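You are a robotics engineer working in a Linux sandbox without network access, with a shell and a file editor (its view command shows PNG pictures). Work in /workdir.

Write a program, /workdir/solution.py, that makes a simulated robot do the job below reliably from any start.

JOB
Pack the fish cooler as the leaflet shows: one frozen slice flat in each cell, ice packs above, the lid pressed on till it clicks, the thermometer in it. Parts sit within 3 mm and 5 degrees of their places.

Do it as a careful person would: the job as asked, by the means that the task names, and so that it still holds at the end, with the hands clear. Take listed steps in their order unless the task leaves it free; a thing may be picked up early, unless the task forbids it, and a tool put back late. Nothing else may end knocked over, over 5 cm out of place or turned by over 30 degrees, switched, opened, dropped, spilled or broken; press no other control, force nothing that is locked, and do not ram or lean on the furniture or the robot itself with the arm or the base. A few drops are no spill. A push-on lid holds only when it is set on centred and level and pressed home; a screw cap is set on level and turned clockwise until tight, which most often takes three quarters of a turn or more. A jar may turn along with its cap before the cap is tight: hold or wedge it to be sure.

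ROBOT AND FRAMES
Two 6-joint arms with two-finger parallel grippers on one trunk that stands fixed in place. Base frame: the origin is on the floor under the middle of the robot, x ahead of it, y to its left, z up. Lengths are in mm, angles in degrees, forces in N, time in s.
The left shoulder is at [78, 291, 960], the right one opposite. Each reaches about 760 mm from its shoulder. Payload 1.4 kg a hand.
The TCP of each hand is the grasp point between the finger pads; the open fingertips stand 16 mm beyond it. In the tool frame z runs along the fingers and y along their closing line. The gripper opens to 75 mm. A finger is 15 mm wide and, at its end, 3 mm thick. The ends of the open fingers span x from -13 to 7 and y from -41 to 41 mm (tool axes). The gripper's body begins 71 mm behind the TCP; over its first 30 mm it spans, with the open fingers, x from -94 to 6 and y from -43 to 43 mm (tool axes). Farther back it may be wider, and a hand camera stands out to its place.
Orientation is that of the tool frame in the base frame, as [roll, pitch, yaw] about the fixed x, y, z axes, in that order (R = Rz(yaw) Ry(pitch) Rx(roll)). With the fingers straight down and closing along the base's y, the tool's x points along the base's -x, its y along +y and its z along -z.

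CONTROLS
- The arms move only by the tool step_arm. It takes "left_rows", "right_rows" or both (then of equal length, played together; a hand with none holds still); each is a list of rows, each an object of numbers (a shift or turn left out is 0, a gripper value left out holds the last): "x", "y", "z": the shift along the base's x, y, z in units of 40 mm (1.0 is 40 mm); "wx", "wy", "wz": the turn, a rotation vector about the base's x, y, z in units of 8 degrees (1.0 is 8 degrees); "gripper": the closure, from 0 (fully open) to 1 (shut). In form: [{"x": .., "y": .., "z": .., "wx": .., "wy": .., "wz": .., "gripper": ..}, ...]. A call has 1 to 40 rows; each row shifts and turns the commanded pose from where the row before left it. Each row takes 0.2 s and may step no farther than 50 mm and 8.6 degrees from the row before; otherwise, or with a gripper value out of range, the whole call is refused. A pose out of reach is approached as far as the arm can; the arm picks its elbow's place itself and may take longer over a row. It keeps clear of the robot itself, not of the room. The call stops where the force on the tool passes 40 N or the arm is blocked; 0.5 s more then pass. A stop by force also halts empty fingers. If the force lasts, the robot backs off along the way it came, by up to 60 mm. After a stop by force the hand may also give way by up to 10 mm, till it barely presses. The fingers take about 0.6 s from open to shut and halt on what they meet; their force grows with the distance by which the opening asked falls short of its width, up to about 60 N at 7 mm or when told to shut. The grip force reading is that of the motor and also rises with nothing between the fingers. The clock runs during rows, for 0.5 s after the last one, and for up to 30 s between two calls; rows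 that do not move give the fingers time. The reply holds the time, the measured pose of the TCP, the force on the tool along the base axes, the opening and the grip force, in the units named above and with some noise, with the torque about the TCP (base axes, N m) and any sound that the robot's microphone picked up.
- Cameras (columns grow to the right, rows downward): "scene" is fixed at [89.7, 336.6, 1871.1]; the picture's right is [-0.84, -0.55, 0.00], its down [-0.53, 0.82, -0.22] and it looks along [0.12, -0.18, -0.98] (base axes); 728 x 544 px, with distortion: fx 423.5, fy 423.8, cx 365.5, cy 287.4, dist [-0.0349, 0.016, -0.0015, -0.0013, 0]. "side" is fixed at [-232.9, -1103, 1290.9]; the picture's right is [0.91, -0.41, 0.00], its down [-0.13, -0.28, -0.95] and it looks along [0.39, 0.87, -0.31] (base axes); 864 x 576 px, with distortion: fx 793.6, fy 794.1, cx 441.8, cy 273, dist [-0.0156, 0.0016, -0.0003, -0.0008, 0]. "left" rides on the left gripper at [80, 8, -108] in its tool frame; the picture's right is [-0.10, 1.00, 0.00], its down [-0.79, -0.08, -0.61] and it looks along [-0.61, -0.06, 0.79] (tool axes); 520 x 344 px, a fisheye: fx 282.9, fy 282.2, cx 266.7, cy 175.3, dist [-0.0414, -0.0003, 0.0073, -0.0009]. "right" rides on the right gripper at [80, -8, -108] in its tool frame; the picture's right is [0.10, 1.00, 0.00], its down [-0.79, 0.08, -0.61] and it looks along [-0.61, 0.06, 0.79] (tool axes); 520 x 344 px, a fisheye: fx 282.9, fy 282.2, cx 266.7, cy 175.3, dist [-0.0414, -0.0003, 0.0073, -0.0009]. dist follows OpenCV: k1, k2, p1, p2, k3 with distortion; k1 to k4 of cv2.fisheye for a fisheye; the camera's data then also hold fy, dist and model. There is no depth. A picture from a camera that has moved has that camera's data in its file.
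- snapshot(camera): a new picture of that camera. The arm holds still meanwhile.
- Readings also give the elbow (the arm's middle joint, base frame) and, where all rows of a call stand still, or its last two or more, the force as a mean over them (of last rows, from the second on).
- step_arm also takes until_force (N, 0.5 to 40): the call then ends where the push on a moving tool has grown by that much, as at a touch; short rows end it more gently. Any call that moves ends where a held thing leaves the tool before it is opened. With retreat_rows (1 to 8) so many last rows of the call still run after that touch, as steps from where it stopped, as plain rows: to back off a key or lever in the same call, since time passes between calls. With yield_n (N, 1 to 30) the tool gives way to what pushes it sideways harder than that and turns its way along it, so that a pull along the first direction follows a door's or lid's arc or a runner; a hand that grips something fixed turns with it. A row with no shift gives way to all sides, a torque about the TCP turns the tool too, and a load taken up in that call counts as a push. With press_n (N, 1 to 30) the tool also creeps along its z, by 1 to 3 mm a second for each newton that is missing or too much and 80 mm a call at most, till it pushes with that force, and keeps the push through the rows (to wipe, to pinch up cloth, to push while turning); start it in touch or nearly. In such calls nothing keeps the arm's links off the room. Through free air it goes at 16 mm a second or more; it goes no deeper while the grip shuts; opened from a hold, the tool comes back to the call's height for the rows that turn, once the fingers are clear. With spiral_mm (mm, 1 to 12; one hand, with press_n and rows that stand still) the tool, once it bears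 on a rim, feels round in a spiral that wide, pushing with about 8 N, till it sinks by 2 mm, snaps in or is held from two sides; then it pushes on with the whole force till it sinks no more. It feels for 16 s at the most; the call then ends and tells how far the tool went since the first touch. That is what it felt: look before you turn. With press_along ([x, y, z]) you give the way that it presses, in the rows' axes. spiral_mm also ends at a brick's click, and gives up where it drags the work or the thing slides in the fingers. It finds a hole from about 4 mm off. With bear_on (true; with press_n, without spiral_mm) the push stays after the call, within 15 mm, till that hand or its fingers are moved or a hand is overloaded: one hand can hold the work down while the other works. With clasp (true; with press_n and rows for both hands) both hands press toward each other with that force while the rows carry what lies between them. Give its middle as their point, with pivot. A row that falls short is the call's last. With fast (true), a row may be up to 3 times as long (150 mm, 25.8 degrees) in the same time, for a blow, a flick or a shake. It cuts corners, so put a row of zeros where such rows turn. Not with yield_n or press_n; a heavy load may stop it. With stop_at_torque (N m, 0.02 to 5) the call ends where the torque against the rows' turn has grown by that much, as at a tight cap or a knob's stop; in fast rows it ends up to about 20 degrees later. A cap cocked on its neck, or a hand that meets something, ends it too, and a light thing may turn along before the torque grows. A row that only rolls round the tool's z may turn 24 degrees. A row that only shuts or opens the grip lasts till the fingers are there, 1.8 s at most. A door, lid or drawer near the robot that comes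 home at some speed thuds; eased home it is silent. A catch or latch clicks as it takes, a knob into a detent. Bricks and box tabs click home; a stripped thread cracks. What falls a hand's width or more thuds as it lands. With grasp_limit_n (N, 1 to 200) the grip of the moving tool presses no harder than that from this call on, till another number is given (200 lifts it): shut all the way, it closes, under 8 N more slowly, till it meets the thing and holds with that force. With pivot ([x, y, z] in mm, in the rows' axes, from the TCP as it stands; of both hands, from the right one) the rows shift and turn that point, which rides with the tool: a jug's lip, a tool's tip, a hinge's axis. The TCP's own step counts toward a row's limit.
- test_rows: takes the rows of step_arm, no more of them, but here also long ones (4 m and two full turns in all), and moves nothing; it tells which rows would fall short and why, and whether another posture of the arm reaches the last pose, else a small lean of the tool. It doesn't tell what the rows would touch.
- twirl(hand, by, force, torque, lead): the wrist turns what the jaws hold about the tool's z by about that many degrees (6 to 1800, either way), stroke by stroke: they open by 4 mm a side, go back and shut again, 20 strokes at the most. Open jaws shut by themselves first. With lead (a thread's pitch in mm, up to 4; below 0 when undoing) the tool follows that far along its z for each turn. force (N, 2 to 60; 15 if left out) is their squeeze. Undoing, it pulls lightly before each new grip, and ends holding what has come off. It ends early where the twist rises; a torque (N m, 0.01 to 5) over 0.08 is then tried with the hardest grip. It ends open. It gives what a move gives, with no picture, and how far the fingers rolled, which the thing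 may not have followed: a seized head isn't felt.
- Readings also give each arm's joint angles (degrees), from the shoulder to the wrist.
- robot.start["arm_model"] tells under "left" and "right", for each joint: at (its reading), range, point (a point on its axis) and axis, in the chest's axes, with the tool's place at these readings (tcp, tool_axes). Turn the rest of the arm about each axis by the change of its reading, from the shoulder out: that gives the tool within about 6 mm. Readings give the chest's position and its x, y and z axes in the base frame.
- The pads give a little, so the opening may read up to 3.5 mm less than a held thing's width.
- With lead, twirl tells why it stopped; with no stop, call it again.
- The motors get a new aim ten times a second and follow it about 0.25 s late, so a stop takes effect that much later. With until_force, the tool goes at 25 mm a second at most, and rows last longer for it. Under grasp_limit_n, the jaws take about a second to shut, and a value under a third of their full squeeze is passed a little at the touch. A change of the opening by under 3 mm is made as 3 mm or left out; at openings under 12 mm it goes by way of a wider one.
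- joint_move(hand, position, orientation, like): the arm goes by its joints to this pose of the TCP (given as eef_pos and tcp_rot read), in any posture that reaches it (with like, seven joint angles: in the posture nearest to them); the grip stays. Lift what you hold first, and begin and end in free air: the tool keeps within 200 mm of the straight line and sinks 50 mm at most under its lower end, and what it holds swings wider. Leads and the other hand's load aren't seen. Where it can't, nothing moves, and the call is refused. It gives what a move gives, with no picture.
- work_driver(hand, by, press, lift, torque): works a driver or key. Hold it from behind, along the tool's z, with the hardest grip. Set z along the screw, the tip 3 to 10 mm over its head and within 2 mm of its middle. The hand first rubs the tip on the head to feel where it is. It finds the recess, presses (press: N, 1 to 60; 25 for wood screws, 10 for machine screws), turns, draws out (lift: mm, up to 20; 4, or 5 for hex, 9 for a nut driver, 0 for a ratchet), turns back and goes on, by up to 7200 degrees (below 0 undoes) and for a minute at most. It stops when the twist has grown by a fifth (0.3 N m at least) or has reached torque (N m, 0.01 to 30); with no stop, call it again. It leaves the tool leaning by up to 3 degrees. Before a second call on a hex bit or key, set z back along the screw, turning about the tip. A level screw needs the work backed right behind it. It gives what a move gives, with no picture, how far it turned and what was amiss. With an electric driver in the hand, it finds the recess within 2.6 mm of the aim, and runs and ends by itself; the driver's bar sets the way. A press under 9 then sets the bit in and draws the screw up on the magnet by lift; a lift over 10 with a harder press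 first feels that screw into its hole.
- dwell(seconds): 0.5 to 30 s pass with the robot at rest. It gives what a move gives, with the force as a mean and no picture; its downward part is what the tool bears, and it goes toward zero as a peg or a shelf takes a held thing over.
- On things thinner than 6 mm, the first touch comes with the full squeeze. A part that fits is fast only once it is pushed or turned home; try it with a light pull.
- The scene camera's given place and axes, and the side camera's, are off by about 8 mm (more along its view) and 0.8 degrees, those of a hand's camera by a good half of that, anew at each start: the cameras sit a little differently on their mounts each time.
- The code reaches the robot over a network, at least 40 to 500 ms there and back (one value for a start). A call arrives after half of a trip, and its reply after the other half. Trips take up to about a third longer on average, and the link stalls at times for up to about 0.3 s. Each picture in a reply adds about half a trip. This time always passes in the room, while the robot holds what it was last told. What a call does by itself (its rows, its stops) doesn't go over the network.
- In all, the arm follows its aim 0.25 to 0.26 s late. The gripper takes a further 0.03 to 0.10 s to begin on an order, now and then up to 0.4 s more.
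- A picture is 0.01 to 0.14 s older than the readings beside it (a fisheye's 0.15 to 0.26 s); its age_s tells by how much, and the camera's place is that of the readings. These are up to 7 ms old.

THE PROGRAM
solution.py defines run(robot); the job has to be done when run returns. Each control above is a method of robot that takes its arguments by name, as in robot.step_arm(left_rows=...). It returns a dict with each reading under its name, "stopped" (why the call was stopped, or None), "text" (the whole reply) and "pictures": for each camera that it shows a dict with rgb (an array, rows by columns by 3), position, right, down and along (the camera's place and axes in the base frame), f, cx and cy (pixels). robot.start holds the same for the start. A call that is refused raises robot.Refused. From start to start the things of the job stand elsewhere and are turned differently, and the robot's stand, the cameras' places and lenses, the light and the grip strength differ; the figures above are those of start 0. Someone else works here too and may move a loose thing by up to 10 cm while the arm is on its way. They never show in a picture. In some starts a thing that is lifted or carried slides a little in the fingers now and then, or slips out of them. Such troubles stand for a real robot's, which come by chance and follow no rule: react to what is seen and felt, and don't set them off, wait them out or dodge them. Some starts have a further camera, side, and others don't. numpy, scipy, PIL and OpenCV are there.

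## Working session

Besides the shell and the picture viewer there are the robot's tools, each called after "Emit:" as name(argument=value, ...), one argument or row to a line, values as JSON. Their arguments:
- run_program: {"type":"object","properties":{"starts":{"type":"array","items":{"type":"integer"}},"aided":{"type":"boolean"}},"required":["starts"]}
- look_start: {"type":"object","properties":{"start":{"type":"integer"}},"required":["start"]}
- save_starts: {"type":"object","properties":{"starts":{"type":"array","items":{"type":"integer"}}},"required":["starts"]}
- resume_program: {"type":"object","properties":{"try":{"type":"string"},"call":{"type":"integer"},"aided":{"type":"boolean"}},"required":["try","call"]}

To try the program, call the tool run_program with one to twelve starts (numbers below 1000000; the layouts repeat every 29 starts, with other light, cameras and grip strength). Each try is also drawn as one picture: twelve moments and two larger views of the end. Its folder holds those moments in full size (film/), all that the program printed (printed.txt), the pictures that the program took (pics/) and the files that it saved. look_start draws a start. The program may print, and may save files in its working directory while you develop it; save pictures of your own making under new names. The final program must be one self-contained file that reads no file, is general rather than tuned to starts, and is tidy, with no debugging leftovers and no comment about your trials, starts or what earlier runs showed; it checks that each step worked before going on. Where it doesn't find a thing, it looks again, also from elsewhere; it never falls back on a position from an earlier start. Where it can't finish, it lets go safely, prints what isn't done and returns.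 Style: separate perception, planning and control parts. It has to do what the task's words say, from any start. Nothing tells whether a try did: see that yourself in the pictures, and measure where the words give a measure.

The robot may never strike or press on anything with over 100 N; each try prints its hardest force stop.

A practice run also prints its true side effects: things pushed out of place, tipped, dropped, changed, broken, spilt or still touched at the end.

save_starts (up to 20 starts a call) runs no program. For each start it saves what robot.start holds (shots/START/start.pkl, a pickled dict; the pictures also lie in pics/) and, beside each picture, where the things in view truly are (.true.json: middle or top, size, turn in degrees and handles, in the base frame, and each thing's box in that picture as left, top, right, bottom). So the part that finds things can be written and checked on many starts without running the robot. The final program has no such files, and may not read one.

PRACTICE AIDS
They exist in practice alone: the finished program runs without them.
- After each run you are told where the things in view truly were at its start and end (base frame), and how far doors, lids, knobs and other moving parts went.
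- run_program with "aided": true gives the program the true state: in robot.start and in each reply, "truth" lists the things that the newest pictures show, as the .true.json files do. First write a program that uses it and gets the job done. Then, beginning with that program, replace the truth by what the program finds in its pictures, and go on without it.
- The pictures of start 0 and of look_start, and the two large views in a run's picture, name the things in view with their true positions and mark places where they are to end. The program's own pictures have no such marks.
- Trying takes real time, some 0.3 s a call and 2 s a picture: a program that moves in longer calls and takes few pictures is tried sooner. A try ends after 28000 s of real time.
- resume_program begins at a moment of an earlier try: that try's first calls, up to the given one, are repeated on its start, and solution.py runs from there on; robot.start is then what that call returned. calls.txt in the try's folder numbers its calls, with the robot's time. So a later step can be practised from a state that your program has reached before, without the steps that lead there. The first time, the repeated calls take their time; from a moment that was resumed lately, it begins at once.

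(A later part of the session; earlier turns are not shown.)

```bash
cd /workdir; cat dev/src/d_plan.py; sed -n 1,290p dev/src/e_ctrl.py
```

```text
@dataclass(eq=False)
class Step:
    """A step of the leaflet: where parts of one kind belong in the base's frame, and how they are set there."""
    kind: Kind
    seats: list
    stations: tuple     # heights over the seat at which the hand looks and corrects its aim
    drop: float         # height over the seat at which the part is let go; below zero it is borne down
    push: float         # how far past the seat the soft arm is sent to press the part home
    spread: float       # how far the fingers open to let go


FLOOR, LEDGE, RIM = 12.0, 36.0, 62.0
BAYS = (-76.7, 0.0, 76.7)
STEPS = (Step(LONG, [shift(z=FLOOR)], (56, 32), -1.5, 25, 11),
         Step(CROSS, [level(x, 0, FLOOR, 90) for x in (-38.5, 38.5)], (55,), -1.5, 25, 11),
         Step(SLICE, [level(x, y, FLOOR, 90) for x in BAYS for y in (-37.6, 37.6)], (55,), 2.5, 0, 4.5),
         Step(ICE, [level(x, 0, LEDGE, 90) for x in BAYS], (32,), 0, 0, 5),
         Step(LID, [shift(z=60)], (12,), -1.5, 12, 15),
         Step(THERMOMETER, [level(0, 0, 59.3, 37)], (24,), -1.5, 30, 7))
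TRAVEL_HEIGHT = 885.0


def tucked(kind, end, past, height):
    """A part over its seat with one end dipped; that end's foot is so high, and so far past its place."""
    half = kind.size[0] / 2
    return shift(end * (half + past), 0, height) @ turn("y", 7 * end) @ shift(-end * half)


@dataclass(eq=False)
class Grasp:
    """A way to hold a part: the tool's pose in the part's frame, and what the fingers meet there."""
    tool: np.ndarray
    tilt: float
    width: float
    opening: float
    force: float
    cost: float
    fits_cooler: bool


def tool_at(x, y, tip_height, yaw, tilt):
    """The tool pose with the fingertips at a point; tilted fingers point away from the camera's side."""
    return level(x, y, tip_height, yaw) @ turn("y", -tilt) @ DOWN @ shift(-1.5, 0, -16)


def grasp_family(tips, yaws, tilts, best_tilt, width, opening, force, cost=0.0, fits_cooler=True):
    return [Grasp(turn("z", flip) @ tool_at(*tips, yaw, tilt), tilt, width, opening, force,
                  cost + abs(tilt - best_tilt) / 8, fits_cooler) for flip in (0, 180) for yaw in yaws for tilt in tilts]


GRASPS = {
    BASE: grasp_family((0, 81, 47), (0, 180), (0, 15), 0, 12, 34, 45)
    + grasp_family((120, 0, 47), (90, -90), (0, 15), 0, 12, 34, 45),
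    LONG: grasp_family((-56, 0, 9), (0,), (0, 8, 16), 0, 3, 22, 35),
    CROSS: grasp_family((-18, 0, 27), (0,), (0, 8, 16, 24), 4, 3, 22, 35),
    SLICE: grasp_family((0, 0, 11), (0,), (-8, 0, 4, 10, 15, 20, 24, 28), 12, 50, 66, 20)
    + grasp_family((0, 0, 7), (0,), (-16, 36), 12, 50, 66, 20, 2, False)
    + grasp_family((0, 0, 7), (90,), (-24, -16, -8, 0, 12, 24), 12, 62, 75, 20, 5, False),
    ICE: grasp_family((-3, 0, 7.5), (0,), (0, 8, 15, 22, 30, 38), 16, 56, 72, 30)
    + grasp_family((-30, 0, 5), (0,), (30, 38, 46), 16, 56, 72, 50, 3, False),
    LID: grasp_family((56.3, 0, 21.5), (90, -90), (0, 8, 15, 22, 30, 36), 10, 56, 72, 45),
    THERMOMETER: [grasp for askew in (-60, -30, 0, 30, 60, 90) for grasp in
                  grasp_family((0, 0, 19), (askew - 37,), (-8, 0, 8, 16, 24), 6, 35, 52, 25, abs(askew) / 30)],
}


def suits_seat(kind, grasp, seat):
    """Whether the fingers' slanted backs and fronts keep off the cooler's rim at that seat."""
    backs_to_wall = kind is SLICE and (seat @ grasp.tool)[1, 0] * seat[1, 3] < 0
    return grasp.fits_cooler and (grasp.tilt >= 10 or not backs_to_wall)


def strain(model, tool):
    """A cost for working at this pose and above it; infinite where the arm cannot."""
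    leeway, clearance = model.room(tool)
    for rise in (35, TRAVEL_HEIGHT - tool[2, 3]) if leeway > 2 else ():
        leeway, clearance = np.minimum((leeway, clearance), np.add(model.room(shift(z=rise) @ tool), 2))
    if leeway <= 2 or clearance < -9:
        return math.inf
    return max(0.0, 14 - leeway) / 4 + max(0.0, 14 - clearance) * .1 + max(0.0, 4 - clearance) * .7


def finger_room(part, grasp, others):
    """Whether the open fingers come down beside the part without meeting a neighbour."""
    tips = part.pose @ grasp.tool @ shift(z=16)
    sweep = Kind("fingers", (24, grasp.opening + 12, 0), [])
    return not any(overlap(sweep, levelled(tips), other.kind, other.pose) for other in others if other is not part)


@dataclass
class Move:
    """One hand takes one part to a goal: in the base's frame if it is a seat's, else on the table."""
    cost: float
    hand: str
    part: Part
    grasp: Grasp
    goal: np.ndarray
    seat: int = None


def picks_for(models, part, others):
    """Cost, hand and grasp of each way to take a part, the easiest first."""
    picks = [(grasp.cost + 2 * model.setbacks[grasp] + strain(model, part.pose @ grasp.tool), hand, grasp)
             for grasp in GRASPS[part.kind] for hand, model in models.items()]
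    return sorted(((cost + (0 if finger_room(part, grasp, others) else 6), hand, grasp)
                   for cost, hand, grasp in picks if cost < math.inf), key=lambda pick: pick[0])


def placings_for(models, kind, base, seats):
    """Cost, goal and seat of each way to set a part in the cooler, by hand and grasp."""
    placings = {}
    for index, seat in seats.items():
        for goal in (seat, seat @ turn("z", 180)):
            for grasp in GRASPS[kind]:
                for hand, model in models.items():
                    cost = strain(model, base @ goal @ grasp.tool) if suits_seat(kind, grasp, goal) else math.inf
                    if cost < math.inf:
                        placings.setdefault((hand, grasp), []).append((cost, goal, index))
    return placings


def direct_moves(models, part, others, placings, base):
    return [Move(cost + more + abs(yaw_of(inverse(part.pose) @ base @ goal)) / 90, hand, part, grasp, goal, seat)
            for cost, hand, grasp in picks_for(models, part, others)
            for more, goal, seat in placings.get((hand, grasp), ())]


def free_places(part, others, ground):
    """Level poses for a part within the ground's outline, with room for the fingers on both sides."""
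    roomy = Kind("room", (part.kind.size[0] + 8, part.kind.size[1] + 40, 0), [])
    for x in np.arange(ground[:, 0].min() + 20, ground[:, 0].max(), 16):
        for y in np.arange(ground[:, 1].min() + 20, ground[:, 1].max(), 16):
            for yaw in range(0, 180, 20):
                pose = level(x, y, TRAY, yaw)
                inside = all(cv2.pointPolygonTest(ground, (float(a), float(b)), True) > -4
                             for a, b, _ in apply(pose, part.kind.corners()[:4]))
                if inside and not any(overlap(roomy, pose, other.kind, other.pose) for other in others
                                      if other is not part):
                    yield pose


def relay_move(models, part, others, placings, ground):
    """The best move of a part to a place on its tray from which a hand can take it to a seat."""
    best, least = None, math.inf
    picks = picks_for(models, part, others)
    for pose in sorted(free_places(part, others, ground), key=lambda pose: apart(pose, part.pose)) if picks else ():
        if picks[0][0] + apart(pose, part.pose) / 200 > least:
            break
        onward = min(grasp.cost + strain(models[hand], pose @ grasp.tool) + min(way[0] for way in ways)
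                     for (hand, grasp), ways in placings.items())
        for cost, hand, grasp in picks:
            for goal in (pose, pose @ turn("z", 180)):
                total = cost + onward + apart(goal, part.pose) / 200 + abs(yaw_of(inverse(part.pose) @ goal)) / 120
                if total < least:
                    total += strain(models[hand], goal @ grasp.tool)
                    if total < least:
                        best, least = Move(total, hand, part, grasp, goal), total
    return best


def next_move(models, choice, others, base, seats, ground):
    """The best move of one of some parts to a seat, hard seats first; failing that, a relay on the way there."""
    placings = placings_for(models, choice[0].kind, base, seats) if choice else {}
    moves = [move for part in choice for move in direct_moves(models, part, others, placings, base)]
    if moves:
        served = {move.seat: {other.part for other in moves if other.seat == move.seat} for move in moves}
        return min(moves, key=lambda move: move.cost + 2 * len(served[move.seat]))
    for part in sorted(choice, key=lambda part: -part.pose[1, 3]):
        move = relay_move(models, part, others, placings, ground) if placings and part.kind in (SLICE, ICE) else None
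        if move is not None:
            return move
    return None


def base_cost(model, base):
    """How hard the hardest seat is for that arm to serve, with the cooler standing there."""
    worst = 0.0
    for step in STEPS:
        for seat in step.seats:
            ways = placings_for({model.hand: model}, step.kind, base, {0: seat})
            worst = max(worst, min((grasp.cost + way[0] for (_, grasp), goals in ways.items() for way in goals),
                                   default=math.inf))
    return worst


def cooler_move(model, base, others):
    """The shortest slide of the cooler to where the arm serves its seats with ease; None if it stands well."""
    best, least = None, base_cost(model, base.pose)
    for distance in range(20, 141, 20):
        goal = shift(-distance if base.pose[0, 3] > 420 else distance) @ base.pose
        if least <= 2.6 or any(overlap(BASE, goal, other.kind, other.pose, -3) for other in others):
            break
        grips = [(grasp.cost + strain(model, base.pose @ grasp.tool) + strain(model, goal @ grasp.tool)
                  + abs((goal @ grasp.tool)[1, 3] - goal[1, 3]) / 20, grasp) for grasp in GRASPS[BASE]]
        cost, grasp = min(grips, key=lambda grip: grip[0])
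        there = base_cost(model, goal)
        if cost < math.inf and there < least - .3:
            best, least = Move(cost, model.hand, base, grasp, goal), there
    return best


# ======================================================================================================
# Control
# ======================================================================================================

SNUG = 0.7      # the share of the allowed misfit beyond which a slice or an ice pack is corrected


class Setback(Exception):
    """A step went wrong in a way that another attempt may mend."""


class Link:
    """The robot, the newest readings that it gave, and the number of clicks that it has heard."""

    def __init__(self, robot):
        self.robot, self.reply, self.clicks = robot, robot.start, 0

    def step(self, hand, rows, **options):
        """Plays rows for one hand; returns why they were cut short, if they were."""
        self.reply = self.robot.step_arm(**{hand + "_rows": rows}, **options)
        self._listen(self.reply)
        return self.reply["stopped"] or ("out of reach" if "out of reach" in self.reply["text"] else None)

    def snapshot(self, camera):
        reply = self.robot.snapshot(camera=camera)
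        self._listen(reply)
        return reply["pictures"][camera]

    def _listen(self, reply):
        self.clicks += bool(re.search(r"heard:.*(click|snap)", reply.get("text", "")))


@dataclass
class Load:
    """A held part: its pose in the tool frame, how it was taken and where from."""
    kind: Kind
    pose: np.ndarray
    grasp: Grasp
    origin: np.ndarray


@dataclass
class Sitter:
    """A part on its seat: its pose in the seat's frame, the hand and grasp that set it there, and its checks."""
    offset: np.ndarray
    hand: str
    tool: np.ndarray
    checked: bool = False
    slides: int = 0


class Arm:
    """One arm, moved by where its hand truly is. Its soft joints are followed up by the readings."""

    def __init__(self, link, hand):
        self.link, self.hand = link, hand
        self.command = self.reading()
        self.bias = np.zeros(6)
        self.picture = link.reply["pictures"][hand]
        self.model = ArmModel(hand, inverse(self.command) @ stated_pose(self.picture))
        self.load = None

    def reading(self):
        rotation = Rotation.from_euler("xyz", self.link.reply[self.hand + "_tcp_rot"], degrees=True)
        return frame(rotation.as_matrix(), self.link.reply[self.hand + "_eef_pos"])

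    def pose(self):
        return self.model.true_pose(self.reading())

    def opening(self):
        return self.link.reply[self.hand + "_grip_width"]

    def holds(self):
        return self.load is not None and self.opening() > .4 * self.load.grasp.width

    def lag(self):
        """How far the hand stays above its command: a measure of what bears it up."""
        return self.reading()[2, 3] - self.command[2, 3]

    def error(self, target):
        return gap(self.reading(), self.model.reading_for(target))

    def aim(self, goal):
        """The tool pose that puts the held part at a goal."""
        return goal @ inverse(self.load.pose)

    # ---- Moving

    def _play(self, commands, stride):
        rows = []
        for command in commands:
            step = gap(self.command, command)
            count = max(1, math.ceil(norm(step[:3]) / stride), math.ceil(norm(step[3:]) / 8))
            row = step / count / (40, 40, 40, 8, 8, 8)
            rows += [dict(zip(("x", "y", "z", "wx", "wy", "wz"), map(float, row)))] * count
            self.command = command
        rows.append({"x": 0.0})
        for first in range(0, len(rows), 40):
            reason = self.link.step(self.hand, rows[first:first + 40])
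            if reason:
                self._halt(reason)
        self._check_load()

    def _halt(self, reason):
        self.command = self.reading() if "now the measured" in reason else moved(self.reading(), self.bias)
        if "left the tool" in reason:
            self.link.step(self.hand, [{"x": 0.0}] * 4)
        raise Setback(f"the {self.hand} hand was stopped ({reason})")

    def _check_load(self):
        if self.load is not None and not self.holds():
            raise Setback(f"the {self.load.kind.name} has slipped out of the fingers")

    def _way(self, targets):
        """Readings along straight lines through true poses, turning the way that suits the wrist."""
        readings, way = [self.reading()] + [self.model.reading_for(target) for target in targets], []
        for start, end in zip(readings, readings[1:]):
            first, last = joints_for(self.hand, start), joints_for(self.hand, end)
            line = end[:3, 3] - start[:3, 3]
            count = max(1, math.ceil(norm(line) / 34), math.ceil(abs(last - first)[[0, 4, 5]].max() / 7))
            way += [frame(forward(self.hand, first + share * (last - first))[:3, :3], start[:3, 3] + share * line)
                    for share in np.arange(1, count) / count] + [end]
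        return way

    def _follow(self, way, stride):
        self._play([moved(pose, self.bias) for pose in way], stride)
        behind = gap(self.reading(), self.command) - self.bias
        if norm(behind[:3]) > 30:
            self._halt("far off its course")
        self.bias += .25 * np.clip(behind, -8, 8)

    def move(self, *targets, stride=36):
        """Goes straight through true poses in free air."""
        self._follow(self._way(targets), stride)

    def travel(self, target):
        """Goes to a pose by way of the travelling height, and round the trunk."""
        here = self.pose()
        stops = [shift(z=max(0.0, TRAVEL_HEIGHT - pose[2, 3])) @ pose for pose in (here, target)]
        if apart(here, target) < 90 and norm(gap(here, target)[3:]) < 25 and here[2, 3] > TRAVEL_HEIGHT - 30:
            stops = []
        way = self._way(stops + [target])
        self._follow([nearest_allowed(self.hand, pose) for pose in way[:-1]] + way[-1:], 36)

    def rise(self, height, stride=12):
        """Goes straight up from where the hand is, giving up any push."""
        self.move(shift(z=height) @ self.pose(), stride=stride)

    def nudge(self, step, stride=10):
        self._play([moved(self.command, step)], stride)

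    def settle(self, target, within=0.7, tries=7):
        """Makes up for the joints' friction and sag until the hand is at the target."""
        for _ in range(tries):
            error = self.error(target)
            if norm(error[:2]) < within and abs(error[2]) < 2 * within and norm(error[3:]) < .6 * within:
                return
            self.nudge(.85 * error)
        if norm(self.error(target)[:3]) > 6:
            raise Setback(f"the {self.hand} hand does not get to its place")

    def lower(self, target, stride=6.0):
        """Comes down to the target in short, corrected steps; returns how far above it the hand was held up."""
        free, steer = None, np.zeros(2)
        for _ in range(30):
            error, height = self.error(target), self.reading()[2, 3]
            if error[2] > -.6:
                break
            drop = min(stride, max(.3 - error[2], 1.5))
            aside = np.clip(steer + .7 * error[:2], -7, 7) - steer
            steer += aside
            self.nudge(np.r_[aside, -drop, .7 * error[3:]])
            free = self.lag() if free is None or height - self.reading()[2, 3] > .6 * drop else free
            if self.lag() > free + 9:
                break
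        return -self.error(target)[2]

    def press(self, depth):
        """Presses down by sending the soft arm that far past what it rests on, or until a click."""
        start, clicks = self.command, self.link.clicks
        for _ in range(int(depth / 8) + 3):
            if self.lag() > depth or self.link.clicks > clicks:
                break
            self.nudge(np.r_[0, 0, -8, 0, 0, 0], 8)
        self._play([frame(start[:3, :3], np.r_[start[:2, 3], self.reading()[2, 3] - 5])], 15)

    def drag(self, target):
        """Moves sideways and about the upright to a target while the fingers bear on something."""
        for _ in range(10):
            error = self.error(target) * (1, 1, 0, 0, 0, 1)
            if norm(error[:2]) < .6 and abs(error[5]) < .6:
                break
            self.nudge(.8 * error, 4)

    def grip(self, opening, force=None):
        options = {} if force is None else {"grasp_limit_n": force}
        if force is not None or abs(opening - self.opening()) > 1.5:
            self.link.step(self.hand, [{"gripper": float(np.clip(1 - opening / 75, 0, 1))}], **options)

    def let_go(self, spread):
        self.load = None
        self.grip(self.opening() + spread)
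        self.move(shift(z=12) @ self.pose(), shift(z=55) @ self.pose(), stride=12)

    # ---- Looking

    def _view(self, pose):
        view = View(self.picture, pose)
        view.cover_hand(self.model.mount(), self.opening())
        return view

    def look(self, at_load=True):
        """A view from the hand. What it holds is measured in it, and then ruled out of it."""
        self.picture = self.link.snapshot(self.hand)
        tool = self.model.true_pose(stated_pose(self.picture) @ inverse(self.model.stated_mount))
        view = self._view(tool @ self.model.mount())
        if self.load is not None and at_load:
            pose = held_pose(view, self.load.kind, tool, tool @ self.load.pose)
            if pose is None:
                raise Setback(f"the {self.load.kind.name} is not seen in the fingers")
            self.load.pose = inverse(tool) @ pose
        self._cover_load(view)
        view.cover_trunk()
        return view

    def _cover_load(self, view):
        if self.load is not None:
            view.cover(apply(inverse(self.model.mount()) @ self.load.pose, self.load.kind.corners(1)))

    def _has_room(self, pose):
        corners = np.zeros((0, 3)) if self.load is None else apply(pose @ self.load.pose, self.load.kind.corners())
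        leeway, clearance = self.model.room(pose)
        return leeway > 2 and clearance > 4 and np.all((corners[:, 0] > 200) | (corners[:, 2] > 865))

    def viewpoint(self, tool, part, lowest, also=None):
        """A pose, turned like the tool, that shows as much of a part (and of another) as can be, and that share."""
        view = self._view(np.eye(4))
        self._cover_load(view)
        points, more = part.marks(), (also or part).marks()
        best, best_merit = (None, 0.0), -math.inf
        for depth in range(70, 211, 20):
            for ahead in range(-60, 61, 20):
                for aside in range(-160, 161, 40):
                    pose = frame(tool[:3, :3], points.mean(0) - tool[:3, :3] @ (ahead, aside, depth))
                    view.pose = pose @ self.model.mount()
                    shown = view.share_shown(points)
                    merit = .7 * shown + .3 * view.share_shown(more) - norm(pose[:3, 3] - tool[:3, 3]) / 700
                    if merit > best_merit and pose[2, 3] >= lowest and self._has_room(pose):
                        best, best_merit = (pose, shown), merit
        return best

    def look_at(self, part, tool=None, lowest=TRAVEL_HEIGHT - 10, also=None):
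        """Goes to where a part shows well, with the hand turned like the tool or as suits the arm, and looks."""
        x, y = part.pose[:2, 3]
        bearing = math.degrees(math.atan2(y - 300 * SIDES[self.hand], x - 60))
        tools = [tool_at(x, y, 860, bearing + roll, tilt) for roll in (0, -30, 30) for tilt in (10, 30, -10, 45)]
        best, most = None, 0.0
        for turned in tools if tool is None else [tool] + tools:
            pose, shown = self.viewpoint(turned, part, lowest, also)
            best, most = (pose, shown) if shown > most + .1 else (best, most)
            if most > (.4 if self.load else .6):
                break
        if best is None:
            raise Setback(f"the {self.hand} hand finds no place to look at the {part.kind.name} from")
        self.travel(best)
        return self.look()


class Packer:
    """Takes the leaflet's steps one by one, and keeps track of where everything is."""
    PARKS = ((190, 500, 990), (210, 170, 990))

    def __init__(self, robot):
        self.link = Link(robot)
        self.arms = {hand: Arm(self.link, hand) for hand in SIDES}
        self.models = {hand: arm.model for hand, arm in self.arms.items()}
        self.base, self.parts, self.ground = None, [], None
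        self.sitting = {step.kind.name: {} for step in STEPS}
        self.lost_at, self.clicks_before = None, 0

    # ---- Getting to know the table and the arms

    def park(self, hand, index=0):
        x, y, z = self.PARKS[index]
        target = level(x, y * SIDES[hand], z, 0) @ turn("y", -10) @ DOWN
        if apart(self.arms[hand].pose(), target) > 30:
            self.arms[hand].travel(target)

    def use(self, hand):
        """One arm, with the other out of its way."""
```

```bash
cd /workdir; sed -n 290,700p dev/src/e_ctrl.py
```

```text
        """One arm, with the other out of its way."""
        self.park("left" if hand == "right" else "right")
        return self.arms[hand]

    def overhead_views(self):
        views = []
        for index in (1, 0):
            for hand in SIDES:
                self.park(hand, index)
            views.append(View(self.link.snapshot("scene")))
        return views

    def find_parts(self):
        parts = survey([View(self.link.robot.start["pictures"]["scene"])] + self.overhead_views())
        self.base = next((part for part in parts if part.kind is BASE), None)
        self.parts = [part for part in parts if part is not self.base]
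        corners = [apply(part.pose, part.kind.corners()[:4])[:, :2] for part in parts if part.kind in (SLICE, ICE)]
        if self.base is None or len(corners) < 4:
            raise Setback("the cooler and its contents are not seen")
        self.ground = cv2.convexHull(np.vstack(corners).astype(np.float32))[:, 0]

    def calibrate(self, hand):
        """Learns how the arm and its camera deviate, from pictures of the parts in many postures."""
        arm = self.use(hand)
        landmarks = [self.base] + [part for part in self.parts if part.kind in (LID, ICE, SLICE)]
        calibration = Calibration(ArmModel(hand, arm.model.stated_mount), landmarks)
        arm.model = self.models[hand] = calibration.model
        for target, tool in calibration_tour(hand, landmarks):
            pose, _ = arm.viewpoint(tool, target, 865)
            if pose is not None:
                arm.travel(pose)
                arm.look()
                calibration.add(arm.picture, arm.opening(), target)
        if calibration.pictures < 4:
            raise Setback(f"the {hand} hand does not see the parts where the fixed camera does")
        for index, part in enumerate(landmarks):
            part.pose = calibration.landmark(index)

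    def prepare(self):
        self.find_parts()
        for hand in ("right", "left"):
            self.calibrate(hand)
        for part in self.parts:
            if part.kind is THERMOMETER:
                self.sight(self.arms["left"].look_at(part), part)
        return True

    # ---- Finding things

    def packed(self):
        return [Part(step.kind, self.base.pose @ step.seats[index] @ sitter.offset)
                for step in STEPS for index, sitter in self.sitting[step.kind.name].items()]

    def sight(self, view, part, least_seen=.3):
        """Updates a part's pose from a picture, also if it has been moved; tells whether it is there."""
        others = [other for other in self.parts + self.packed() if other is not part and other.kind is part.kind]
        pose = locate(view, part, others, least_seen)
        if pose is not None:
            part.pose = pose
        return pose is not None

    def sight_cooler(self, arm, tool=None):
        view = arm.look_at(self.base, tool)
        if not self.sight(view, self.base, .2):
            found = survey(self.overhead_views(), kinds=[self.base.kind]) if arm.load is None else []
            if found:
                self.base.pose = aligned(found[0].pose, self.base.pose)
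            raise Setback("the cooler is not where it was")
        return view

    def look_for(self, kind, wanted):
        """Looks for parts until that many are known: where one was lost, from overhead, then all over the table."""
        def known():
            return [part for part in self.parts + self.packed() if part.kind is kind]

        def look_round(place):
            arm = self.use("left" if place[1, 3] > 20 else "right")
            arm.grip(75)
            view = arm.look_at(Part(BASE, levelled(place, TABLE - 40)))
            for pose in scour(view, kind, place):
                if len(known()) < wanted and not any(same_spot(kind, pose, other.pose) for other in known()):
                    self.parts.append(Part(kind, pose))

        if self.lost_at is not None and len(known()) < wanted:
            look_round(self.lost_at)
        self.lost_at = None
        if len(known()) < wanted:
            self.parts += survey(self.overhead_views(), self.parts + self.packed(), [kind])
        for y in range(620, -400, -200):
            for x in (300, 500):
                if len(known()) < wanted:
                    look_round(shift(x, y))

    # ---- Picking and placing

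    def take_hold(self, arm, part, grasp):
        """Closes the fingers on a part; returns its pose in the tool frame."""
        kind, expected = part.kind, part.pose
        arm.grip(grasp.opening)
        view = arm.look_at(part, part.pose @ grasp.tool, part.pose[2, 3] + kind.size[2] + 60)
        if not self.sight(view, part):
            self.parts = [other for other in self.parts if other is not part]
            raise Setback(f"the {kind.name} is not where it was")
        change = gap(expected, part.pose)
        if norm(change[:2]) > 25 or abs(change[5]) > 25 or strain(arm.model, part.pose @ grasp.tool) == math.inf:
            raise Setback(f"the {kind.name} does not lie as expected")
        clearance = kind.size[2] - (grasp.tool @ shift(z=16))[2, 3] + 10
        arm.move(shift(z=clearance) @ part.pose @ grasp.tool)
        arm.settle(shift(z=clearance) @ part.pose @ grasp.tool, 1.5)
        view = arm.look()
        if view.share_shown(part.marks()) > .3 and not sharpen(view, part):
            raise Setback(f"the {kind.name} is not under the hand")
        target = part.pose @ grasp.tool
        arm.settle(shift(z=clearance - 4) @ target, 1.0)
        if arm.lower(target) > 3:
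            raise Setback(f"the fingers do not come down beside the {kind.name}")
        arm.settle(target, .8, 3)
        arm.grip(0, grasp.force)
        if not max(grasp.width - 4.5, 1) < arm.opening() < grasp.width + 3:
            closed = arm.opening()
            arm.grip(grasp.opening)
            raise Setback(f"the fingers closed to {closed} mm on the {kind.name}")
        slip = gap(target, arm.pose())[:3]
        slip -= target[:3, 1] * (slip @ target[:3, 1])
        return inverse(shift(*slip) @ target) @ part.pose

    def pick(self, arm, part, grasp):
        arm.load = Load(part.kind, self.take_hold(arm, part, grasp), grasp, part.pose)
        self.parts.remove(part)
        grasped_at = arm.pose()[2, 3]
        arm.rise(50, 8)
        if arm.pose()[2, 3] < grasped_at + 22:
            raise Setback(f"the {part.kind.name} does not come free")

    def place(self, arm, step, goal):
        """Sets the held part on a seat, correcting the aim by sight on the way down."""
        def target(height):
            return arm.aim(shift(z=height) @ self.base.pose @ goal)

        self.sight_cooler(arm, target(0))
        if strain(arm.model, target(0)) == math.inf:
            raise Setback(f"the {step.kind.name}'s place is out of reach")
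        self.clicks_before = self.link.clicks
        arm.travel(target(step.stations[0] + 8))
        for height in step.stations:
            if arm.lower(target(height + 2), 12) > 4:
                raise Setback(f"the {step.kind.name} is held up above its place")
            arm.settle(target(height + 2), 1.0)
            view = arm.look(at_load=height == step.stations[0])
            if step.kind is not LID and not sharpen(view, self.base):
                raise Setback("the cooler is not under the hand")
            arm.settle(target(height))
        if step.kind is ICE:
            self.tuck_in(arm, self.base.pose @ goal)
        if not step.push and arm.lower(target(step.drop + 3), 8) < 3:
            arm.settle(target(step.drop + 2), tries=4)
        arm.lower(target(step.drop), 4)
        if step.push:
            arm.press(step.push)
        if -arm.error(target(max(step.drop, 0)))[2] > 3.5:
            raise Setback(f"the {step.kind.name} does not go down into its place")

    @staticmethod
    def tuck_in(arm, seat):
        """Dips one end of a pack that barely fits into the cooler, and lets it down along that wall."""
        def target(end, past, height):
            return arm.aim(seat @ tucked(arm.load.kind, end, past, height))

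        end = min((1, -1), key=lambda end: strain(arm.model, target(end, 0, 3)) + 2 * target(end, 0, 3)[2, 2])
        arm.move(target(end, -5, 32), stride=8)
        arm.settle(target(end, -5, 32), 1.5)
        for past, height in ((-5, 19), (2, 3)):
            arm.settle(target(end, past, 32 if past < 0 else 19), 1.0, 3)
            if arm.lower(target(end, past, height), 7) > 4:
                raise Setback(f"the {arm.load.kind.name} catches on the rim")

    def put_down(self, arm, goal):
        """Sets the held part down outside the cooler."""
        arm.travel(arm.aim(shift(z=35) @ goal))
        try:
            arm.look()
        except Setback:
            self.lost_at = goal
        arm.settle(arm.aim(shift(z=20) @ goal), 1.0)
        arm.lower(arm.aim(shift(z=-4) @ goal), 6)
        self.parts.append(Part(arm.load.kind, goal))
        arm.let_go(12)

    def slide_cooler(self):
        """Slides the cooler by its wall to where all of it is within easy reach."""
        move = cooler_move(self.models["left"], self.base, self.parts) if self.base.kind is BASE else None
        if move is not None:
            arm = self.use("left")
            held = inverse(self.take_hold(arm, self.base, move.grasp))
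            arm.move(shift(*gap(self.base.pose, move.goal)[:2]) @ self.base.pose @ held, stride=5)
            self.base.pose = levelled(arm.pose() @ inverse(held), self.base.pose[2, 3])
            arm.let_go(16)
            self.sight_cooler(arm)
        return True

    def carry(self, step):
        """Takes one part of this step to a free seat, or on its way there."""
        kind, sitting = step.kind, self.sitting[step.kind.name]
        self.look_for(kind, kind.count)
        choice = [part for part in self.parts if part.kind is kind]
        choice = [part for part in choice if part.meets(self.base)] or choice
        seats = {index: seat for index, seat in enumerate(step.seats) if index not in sitting}
        move = next_move(self.models, choice, self.parts, self.base.pose, seats, self.ground)
        if move is None:
            self.slide_cooler()
            raise Setback(f"there is no {kind.name} within reach")
        try:
            self.perform(step, move)
        except Setback:
            self.models[move.hand].setbacks[move.grasp] += 1
            raise

    def perform(self, step, move):
        arm = self.use(move.hand)
        self.pick(arm, move.part, move.grasp)
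        if move.seat is None:
            self.put_down(arm, move.goal)
            return
        for tries_left in (3, 2, 1, 0):
            try:
                self.place(arm, step, move.goal)
                break
            except Setback as setback:
                if not tries_left or not arm.holds():
                    raise
                print(f"Setback: {setback}.")
        self.sitting[step.kind.name][move.seat] = Sitter(np.eye(4), move.hand, move.goal @ move.grasp.tool)
        arm.let_go(step.spread)

    def tidy(self):
        """Frees and raises the hands after a setback."""
        for arm in self.arms.values():
            if arm.holds():
                self.put_down(arm, arm.load.origin)
            elif arm.load is not None:
                self.lost_at, arm.load = arm.pose(), None
            if arm.pose()[2, 3] < TRAVEL_HEIGHT - 80:
                arm.rise(TRAVEL_HEIGHT - 20 - arm.pose()[2, 3])

    # ---- Checking and correcting

    def examine(self, step, index):
        """Measures how a part sits on its seat, and once more from higher up if that leaves a doubt."""
        sitter, seat, offsets = self.sitting[step.kind.name][index], step.seats[index], []
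        arm = self.use(sitter.hand)
        arm.grip(75)
        for lowest in (TRAVEL_HEIGHT - 20, TRAVEL_HEIGHT + 20):
            view = arm.look_at(Part(step.kind, self.base.pose @ seat), self.base.pose @ sitter.tool, lowest, self.base)
            if not self.sight(view, self.base, .2):
                self.sight_cooler(arm)
                continue
            offset = seat_offset(view, step.kind, self.base, seat, sitter.offset)
            offsets += [] if offset is None else [offset]
            if offsets and misfit(step.kind, offsets[-1]) < SNUG:
                break
        if offsets:
            sitter.offset, sitter.checked = min(offsets, key=lambda offset: misfit(step.kind, offset)), True
        else:
            self.lost_at = self.base.pose @ seat
            del self.sitting[step.kind.name][index]

    def slide(self, step, index):
        """Corrects a flat part that lies a little off its seat, with the fingertips on its top."""
        arm, sitter = self.use("left"), self.sitting[step.kind.name][index]
        goal = self.base.pose @ step.seats[index]
        touches = [tool_at(0, 0, step.kind.size[2], yaw, tilt) for yaw in (0, 180) for tilt in (0, 10, 20, 30)]
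        touch = min(touches, key=lambda touch: strain(arm.model, goal @ touch) + 3 * touch[2, 2])
        sitter.checked, sitter.slides = False, sitter.slides + 1
        arm.grip(26)
        arm.travel(shift(z=45) @ goal @ sitter.offset @ touch)
        sharpen(arm.look(), self.base)
        goal = self.base.pose @ step.seats[index]
        start = goal @ levelled(sitter.offset, 0)
        arm.settle(shift(z=40) @ start @ touch, 1.5)
        arm.lower(shift(z=-6) @ start @ touch)
        arm.drag(shift(*.8 * unit(gap(start, goal)[:2])) @ goal @ inverse(start) @ arm.pose())
        arm.nudge(np.r_[0, 0, arm.lag() + 10, 0, 0, 0])
        arm.rise(45)

    def close(self, step):
        """Presses on the middle of the lid until it clicks; if it will not, it has to be set on anew."""
        arm, sitting = self.use("left"), self.sitting[LID.name]
        lid = Part(LID, self.base.pose @ step.seats[0])
        touches = [tool_at(0, 0, 18, yaw, tilt) for yaw in (0, 90, 180, 270) for tilt in (0, 10, 20)]
        touch = min(touches, key=lambda touch: strain(arm.model, lid.pose @ touch) + 20 * touch[2, 2])
        arm.grip(30)
        if not self.sight(arm.look_at(lid, lid.pose @ touch), lid):
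            self.lost_at = lid.pose
            sitting.clear()
            return
        if self.link.clicks == self.clicks_before:
            arm.move(shift(z=30) @ lid.pose @ touch)
            arm.settle(shift(z=25) @ lid.pose @ touch, 1.5)
            arm.lower(shift(z=-2) @ lid.pose @ touch, 9)
            arm.press(60)
            arm.rise(45)
        if self.link.clicks == self.clicks_before:
            self.parts.append(lid)
            sitting.clear()
            raise Setback("the lid does not click")
        sitting[0].checked = True
        self.base = Part(CLOSED, levelled(lid.pose, self.base.pose[2, 3]))

    def advance(self, step):
        """Does the next thing that this step needs; tells whether it is complete."""
        sitting = self.sitting[step.kind.name]
        for index in [index for index in sitting if not sitting[index].checked]:
            self.close(step) if step.kind is LID else self.examine(step, index)
        for index, sitter in list(sitting.items()):
            if step.kind in (SLICE, ICE) and SNUG < misfit(step.kind, sitter.offset) < math.inf and sitter.slides < 4:
                self.slide(step, index)
                return False
            if misfit(step.kind, sitter.offset) > 1:
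                self.parts.append(Part(step.kind, self.base.pose @ step.seats[index] @ sitting.pop(index).offset))
        if len(sitting) == len(step.seats):
            return True
        self.carry(step)
        return False

    def persist(self, attempt, tries):
        """Repeats an attempt until it reports success, mending setbacks in between."""
        for _ in range(tries):
            try:
                self.tidy()
                if attempt():
                    return True
            except Setback as setback:
                print(f"Setback: {setback}.")
        return False

    def withdraw(self):
        """Lets go of whatever is held and takes the hands clear."""
        def park_both():
            for hand in SIDES:
                self.park(hand)
            return True
        self.persist(park_both, 4)

    def pack(self, steps=STEPS):
        """Does the job as far as it can; returns the steps that are not done."""
        left = list(steps)
        if self.persist(self.prepare, 3):
            self.persist(self.slide_cooler, 3)
            while left and self.persist(lambda: self.advance(left[0]), 4 * len(left[0].seats) + 8):
                left.pop(0)
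        self.withdraw()
        return left


def run(robot):
    left = Packer(robot).pack()
    print("Not done: " + ", ".join(step.kind.name for step in left) + "." if left else "The cooler is packed.")
```

Emit:
run_program(
  starts=[0,1,5,28],
  aided=true,
)

```text
start 0: the program ran to its end; ended at 1527 s after 880 calls; force stops 0; side effects: cool gauge is still touched; picture: runs/017_start0/film.png
truly, at the start (base frame, mm): blue cooler base middle [415.0, 180.0, 771.0], turned -90.0 degrees; long divider middle [314.0, 478.0, 756.0], turned -89.0 degrees; cross divider middle [273.0, 523.0, 765.0], turned -89.0 degrees; cross divider middle [233.0, 523.0, 765.0], turned -89.0 degrees; frozen fish slice middle [249.0, -39.0, 753.0], turned -78.0 degrees; frozen fish slice middle [256.0, -130.0, 753.0], turned -92.0 degrees; frozen fish slice middle [256.0, -243.0, 753.0], turned 120.0 degrees; frozen fish slice middle [331.0, -32.0, 753.0], turned -95.0 degrees; frozen fish slice middle [338.0, -124.0, 753.0], turned -81.0 degrees; frozen fish slice middle [346.0, -215.0, 753.0], turned 90.0 degrees; ice pack middle [461.0, -22.0, 754.0], turned -86.0 degrees; ice pack middle [468.0, -114.0, 754.0], turned -86.0 degrees; ice pack middle [475.0, -206.0, 754.0], turned -86.0 degrees; round thermometer middle [255.0, 388.0, 761.0], turned -89.0 degrees; white cooler lid middle [442.0, 480.0, 762.0], turned -89.0 degrees; right fish tray middle [382.0, -121.0, 745.0], turned -86.0 degrees
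truly, at the end (base frame, mm): blue cooler base middle [419.0, 182.0, 771.0], turned -91.0 degrees; long divider middle [419.0, 183.0, 764.0], turned 89.0 degrees; cross divider middle [418.0, 144.0, 773.0], turned 179.0 degrees; cross divider middle [419.0, 221.0, 773.0], turned 179.0 degrees; frozen fish slice middle [379.0, 184.0, 761.0], turned -91.0 degrees; frozen fish slice middle [381.0, 259.0, 761.0], turned -91.0 degrees; frozen fish slice middle [457.0, 258.0, 761.0], turned -91.0 degrees; frozen fish slice middle [453.0, 107.0, 761.0], turned -93.0 degrees; frozen fish slice middle [455.0, 180.0, 761.0], turned -91.0 degrees; frozen fish slice middle [379.0, 107.0, 761.0], turned 89.0 degrees; ice pack middle [420.0, 183.0, 786.0], turned -91.0 degrees; ice pack middle [420.0, 259.0, 786.0], turned -90.0 degrees; ice pack middle [416.0, 106.0, 786.0], turned -92.0 degrees; round thermometer middle [417.0, 177.0, 831.0], turned -91.0 degrees; white cooler lid middle [419.0, 182.0, 817.0], turned -91.0 degrees; fish cooler leaflet middle [670.0, 180.0, 873.0], turned -90.0 degrees
Setback: the left hand was stopped (stopped in row 4 (left hand): the held thing left the tool; the commanded pose is now the measured one).
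Setback: the ice pack does not go down into its place.
Setback: the thermometer does not go down into its place.
Setback: the thermometer does not go down into its place.
Setback: the thermometer does not go down into its place.
Setback: the thermometer does not go down into its place.
Setback: the thermometer does not go down into its place.
ABORTED after too many setbacks

start 1: the program ran to its end; ended at 1374 s after 928 calls; force stops 0; side effects: cool lid is still touched; picture: runs/017_start1/film.png
truly, at the start (base frame, mm): blue cooler base middle [406.0, 290.0, 771.0], turned 172.0 degrees; long divider middle [332.0, 580.0, 756.0], turned -90.0 degrees; cross divider middle [292.0, 625.0, 765.0], turned -90.0 degrees; cross divider middle [252.0, 625.0, 765.0], turned -90.0 degrees; frozen fish slice middle [258.0, 89.0, 753.0], turned -86.0 degrees; frozen fish slice middle [262.0, 13.0, 753.0], turned -4.0 degrees; frozen fish slice middle [246.0, -95.0, 753.0], turned -91.0 degrees; frozen fish slice middle [341.0, 84.0, 753.0], turned -103.0 degrees; frozen fish slice middle [335.0, -8.0, 753.0], turned -89.0 degrees; frozen fish slice middle [330.0, -99.0, 753.0], turned 82.0 degrees; ice pack middle [471.0, 76.0, 754.0], turned -94.0 degrees; ice pack middle [465.0, -16.0, 754.0], turned -94.0 degrees; ice pack middle [459.0, -108.0, 754.0], turned -94.0 degrees; round thermometer middle [272.0, 490.0, 761.0], turned -90.0 degrees; white cooler lid middle [460.0, 580.0, 762.0], turned -90.0 degrees; right fish tray middle [378.0, -10.0, 745.0], turned -94.0 degrees
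truly, at the end (base frame, mm): blue cooler base middle [404.0, 293.0, 771.0], turned 171.0 degrees; long divider middle [405.0, 293.0, 764.0], turned 171.0 degrees; cross divider middle [367.0, 298.0, 773.0], turned -99.0 degrees; cross divider middle [442.0, 288.0, 773.0], turned -99.0 degrees; frozen fish slice middle [324.0, 269.0, 761.0], turned -10.0 degrees; frozen fish slice middle [487.0, 317.0, 761.0], turned -9.0 degrees; frozen fish slice middle [336.0, 344.0, 761.0], turned 170.0 degrees; frozen fish slice middle [410.0, 331.0, 761.0], turned 169.0 degrees; frozen fish slice middle [475.0, 245.0, 761.0], turned -10.0 degrees; frozen fish slice middle [398.0, 256.0, 761.0], turned 171.0 degrees; ice pack middle [480.0, 283.0, 786.0], turned -9.0 degrees; ice pack middle [403.0, 295.0, 786.0], turned -9.0 degrees; ice pack middle [330.0, 306.0, 786.0], turned -8.0 degrees; round thermometer middle [271.0, 490.0, 761.0], turned -90.0 degrees; white cooler lid middle [266.0, 299.0, 846.0], turned -60.0 degrees; left fish tray middle [391.0, 580.0, 752.0], turned -90.0 degrees
Setback: the left hand was stopped (far off its course).
Setback: the left hand was stopped (stopped in row 3 (left hand): the held thing left the tool; the commanded pose is now the measured one).
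Setback: there is no lid within reach.
Setback: there is no lid within reach.
Setback: there is no lid within reach.
Setback: there is no lid within reach.
Setback: there is no lid within reach.
ABORTED after too many setbacks

start 5: the program ran to its end; ended at 1275 s after 935 calls; force stops 0; side effects: none; picture: runs/017_start5/film.png
truly, at the start (base frame, mm): blue cooler base middle [595.0, 130.0, 771.0], turned -92.0 degrees; long divider middle [475.0, 431.0, 756.0], turned -88.0 degrees; cross divider middle [434.0, 475.0, 765.0], turned -88.0 degrees; cross divider middle [394.0, 474.0, 765.0], turned -88.0 degrees; frozen fish slice middle [403.0, -93.0, 753.0], turned -82.0 degrees; frozen fish slice middle [404.0, -185.0, 753.0], turned -96.0 degrees; frozen fish slice middle [390.0, -293.0, 753.0], turned 150.0 degrees; frozen fish slice middle [486.0, -92.0, 753.0], turned -99.0 degrees; frozen fish slice middle [487.0, -184.0, 753.0], turned -85.0 degrees; frozen fish slice middle [489.0, -276.0, 753.0], turned 86.0 degrees; ice pack middle [617.0, -91.0, 754.0], turned -90.0 degrees; ice pack middle [618.0, -183.0, 754.0], turned -90.0 degrees; ice pack middle [618.0, -275.0, 754.0], turned -90.0 degrees; round thermometer middle [418.0, 339.0, 761.0], turned -88.0 degrees; white cooler lid middle [603.0, 435.0, 762.0], turned -88.0 degrees; right fish tray middle [530.0, -184.0, 745.0], turned -90.0 degrees
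truly, at the end (base frame, mm): blue cooler base middle [513.0, 132.0, 771.0], turned -92.0 degrees; long divider middle [514.0, 132.0, 764.0], turned -92.0 degrees; cross divider middle [515.0, 171.0, 773.0], turned 178.0 degrees; cross divider middle [513.0, 93.0, 773.0], turned 178.0 degrees; frozen fish slice middle [549.0, 53.0, 761.0], turned -95.0 degrees; frozen fish slice middle [553.0, 207.0, 761.0], turned -93.0 degrees; frozen fish slice middle [477.0, 209.0, 761.0], turned -94.0 degrees; frozen fish slice middle [548.0, 130.0, 761.0], turned -94.0 degrees; frozen fish slice middle [476.0, 133.0, 761.0], turned -91.0 degrees; frozen fish slice middle [472.0, 59.0, 761.0], turned 88.0 degrees; ice pack middle [509.0, 57.0, 786.0], turned -93.0 degrees; ice pack middle [514.0, 134.0, 786.0], turned -92.0 degrees; ice pack middle [516.0, 209.0, 786.0], turned -92.0 degrees; round thermometer middle [513.0, 133.0, 814.0], turned -93.0 degrees; white cooler lid middle [514.0, 132.0, 817.0], turned -92.0 degrees; left fish tray middle [531.0, 433.0, 752.0], turned -88.0 degrees
Setback: the cross divider does not go down into its place.
Setback: the slice is not under the hand.
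Setback: the slice does not lie as expected.
LEFT []

start 28: the program ran to its end; ended at 1265 s after 779 calls; force stops 0; side effects: none; picture: runs/017_start28/film.png
truly, at the start (base frame, mm): blue cooler base middle [372.0, 135.0, 771.0], turned -86.0 degrees; long divider middle [273.0, 463.0, 756.0], turned -90.0 degrees; cross divider middle [233.0, 508.0, 765.0], turned -90.0 degrees; cross divider middle [193.0, 508.0, 765.0], turned -90.0 degrees; frozen fish slice middle [194.0, -109.0, 753.0], turned -79.0 degrees; frozen fish slice middle [198.0, -201.0, 753.0], turned -93.0 degrees; frozen fish slice middle [211.0, -276.0, 753.0], turned -167.0 degrees; frozen fish slice middle [277.0, -105.0, 753.0], turned -96.0 degrees; frozen fish slice middle [281.0, -197.0, 753.0], turned -82.0 degrees; frozen fish slice middle [286.0, -289.0, 753.0], turned 89.0 degrees; ice pack middle [407.0, -99.0, 754.0], turned -87.0 degrees; ice pack middle [411.0, -191.0, 754.0], turned -87.0 degrees; ice pack middle [416.0, -283.0, 754.0], turned -87.0 degrees; round thermometer middle [213.0, 373.0, 761.0], turned -90.0 degrees; white cooler lid middle [401.0, 463.0, 762.0], turned -90.0 degrees; left fish tray middle [333.0, 463.0, 752.0], turned -90.0 degrees
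truly, at the end (base frame, mm): blue cooler base middle [372.0, 138.0, 771.0], turned -86.0 degrees; long divider middle [371.0, 138.0, 764.0], turned 94.0 degrees; cross divider middle [373.0, 99.0, 773.0], turned -176.0 degrees; cross divider middle [368.0, 176.0, 773.0], turned -176.0 degrees; frozen fish slice middle [328.0, 211.0, 761.0], turned -86.0 degrees; frozen fish slice middle [411.0, 140.0, 761.0], turned -87.0 degrees; frozen fish slice middle [403.0, 216.0, 761.0], turned -87.0 degrees; frozen fish slice middle [413.0, 64.0, 761.0], turned -86.0 degrees; frozen fish slice middle [340.0, 59.0, 761.0], turned 94.0 degrees; ice pack middle [368.0, 215.0, 786.0], turned -86.0 degrees; ice pack middle [375.0, 61.0, 786.0], turned -87.0 degrees; ice pack middle [372.0, 139.0, 786.0], turned -86.0 degrees; round thermometer middle [372.0, 139.0, 813.0], turned -88.0 degrees; white cooler lid middle [372.0, 138.0, 816.0], turned -86.0 degrees; left fish tray middle [333.0, 463.0, 752.0], turned -90.0 degrees; right fish tray middle [324.0, -195.0, 745.0], turned -87.0 degrees
Setback: the slice is not under the hand.
Setback: the slice does not lie as expected.
LEFT []
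```

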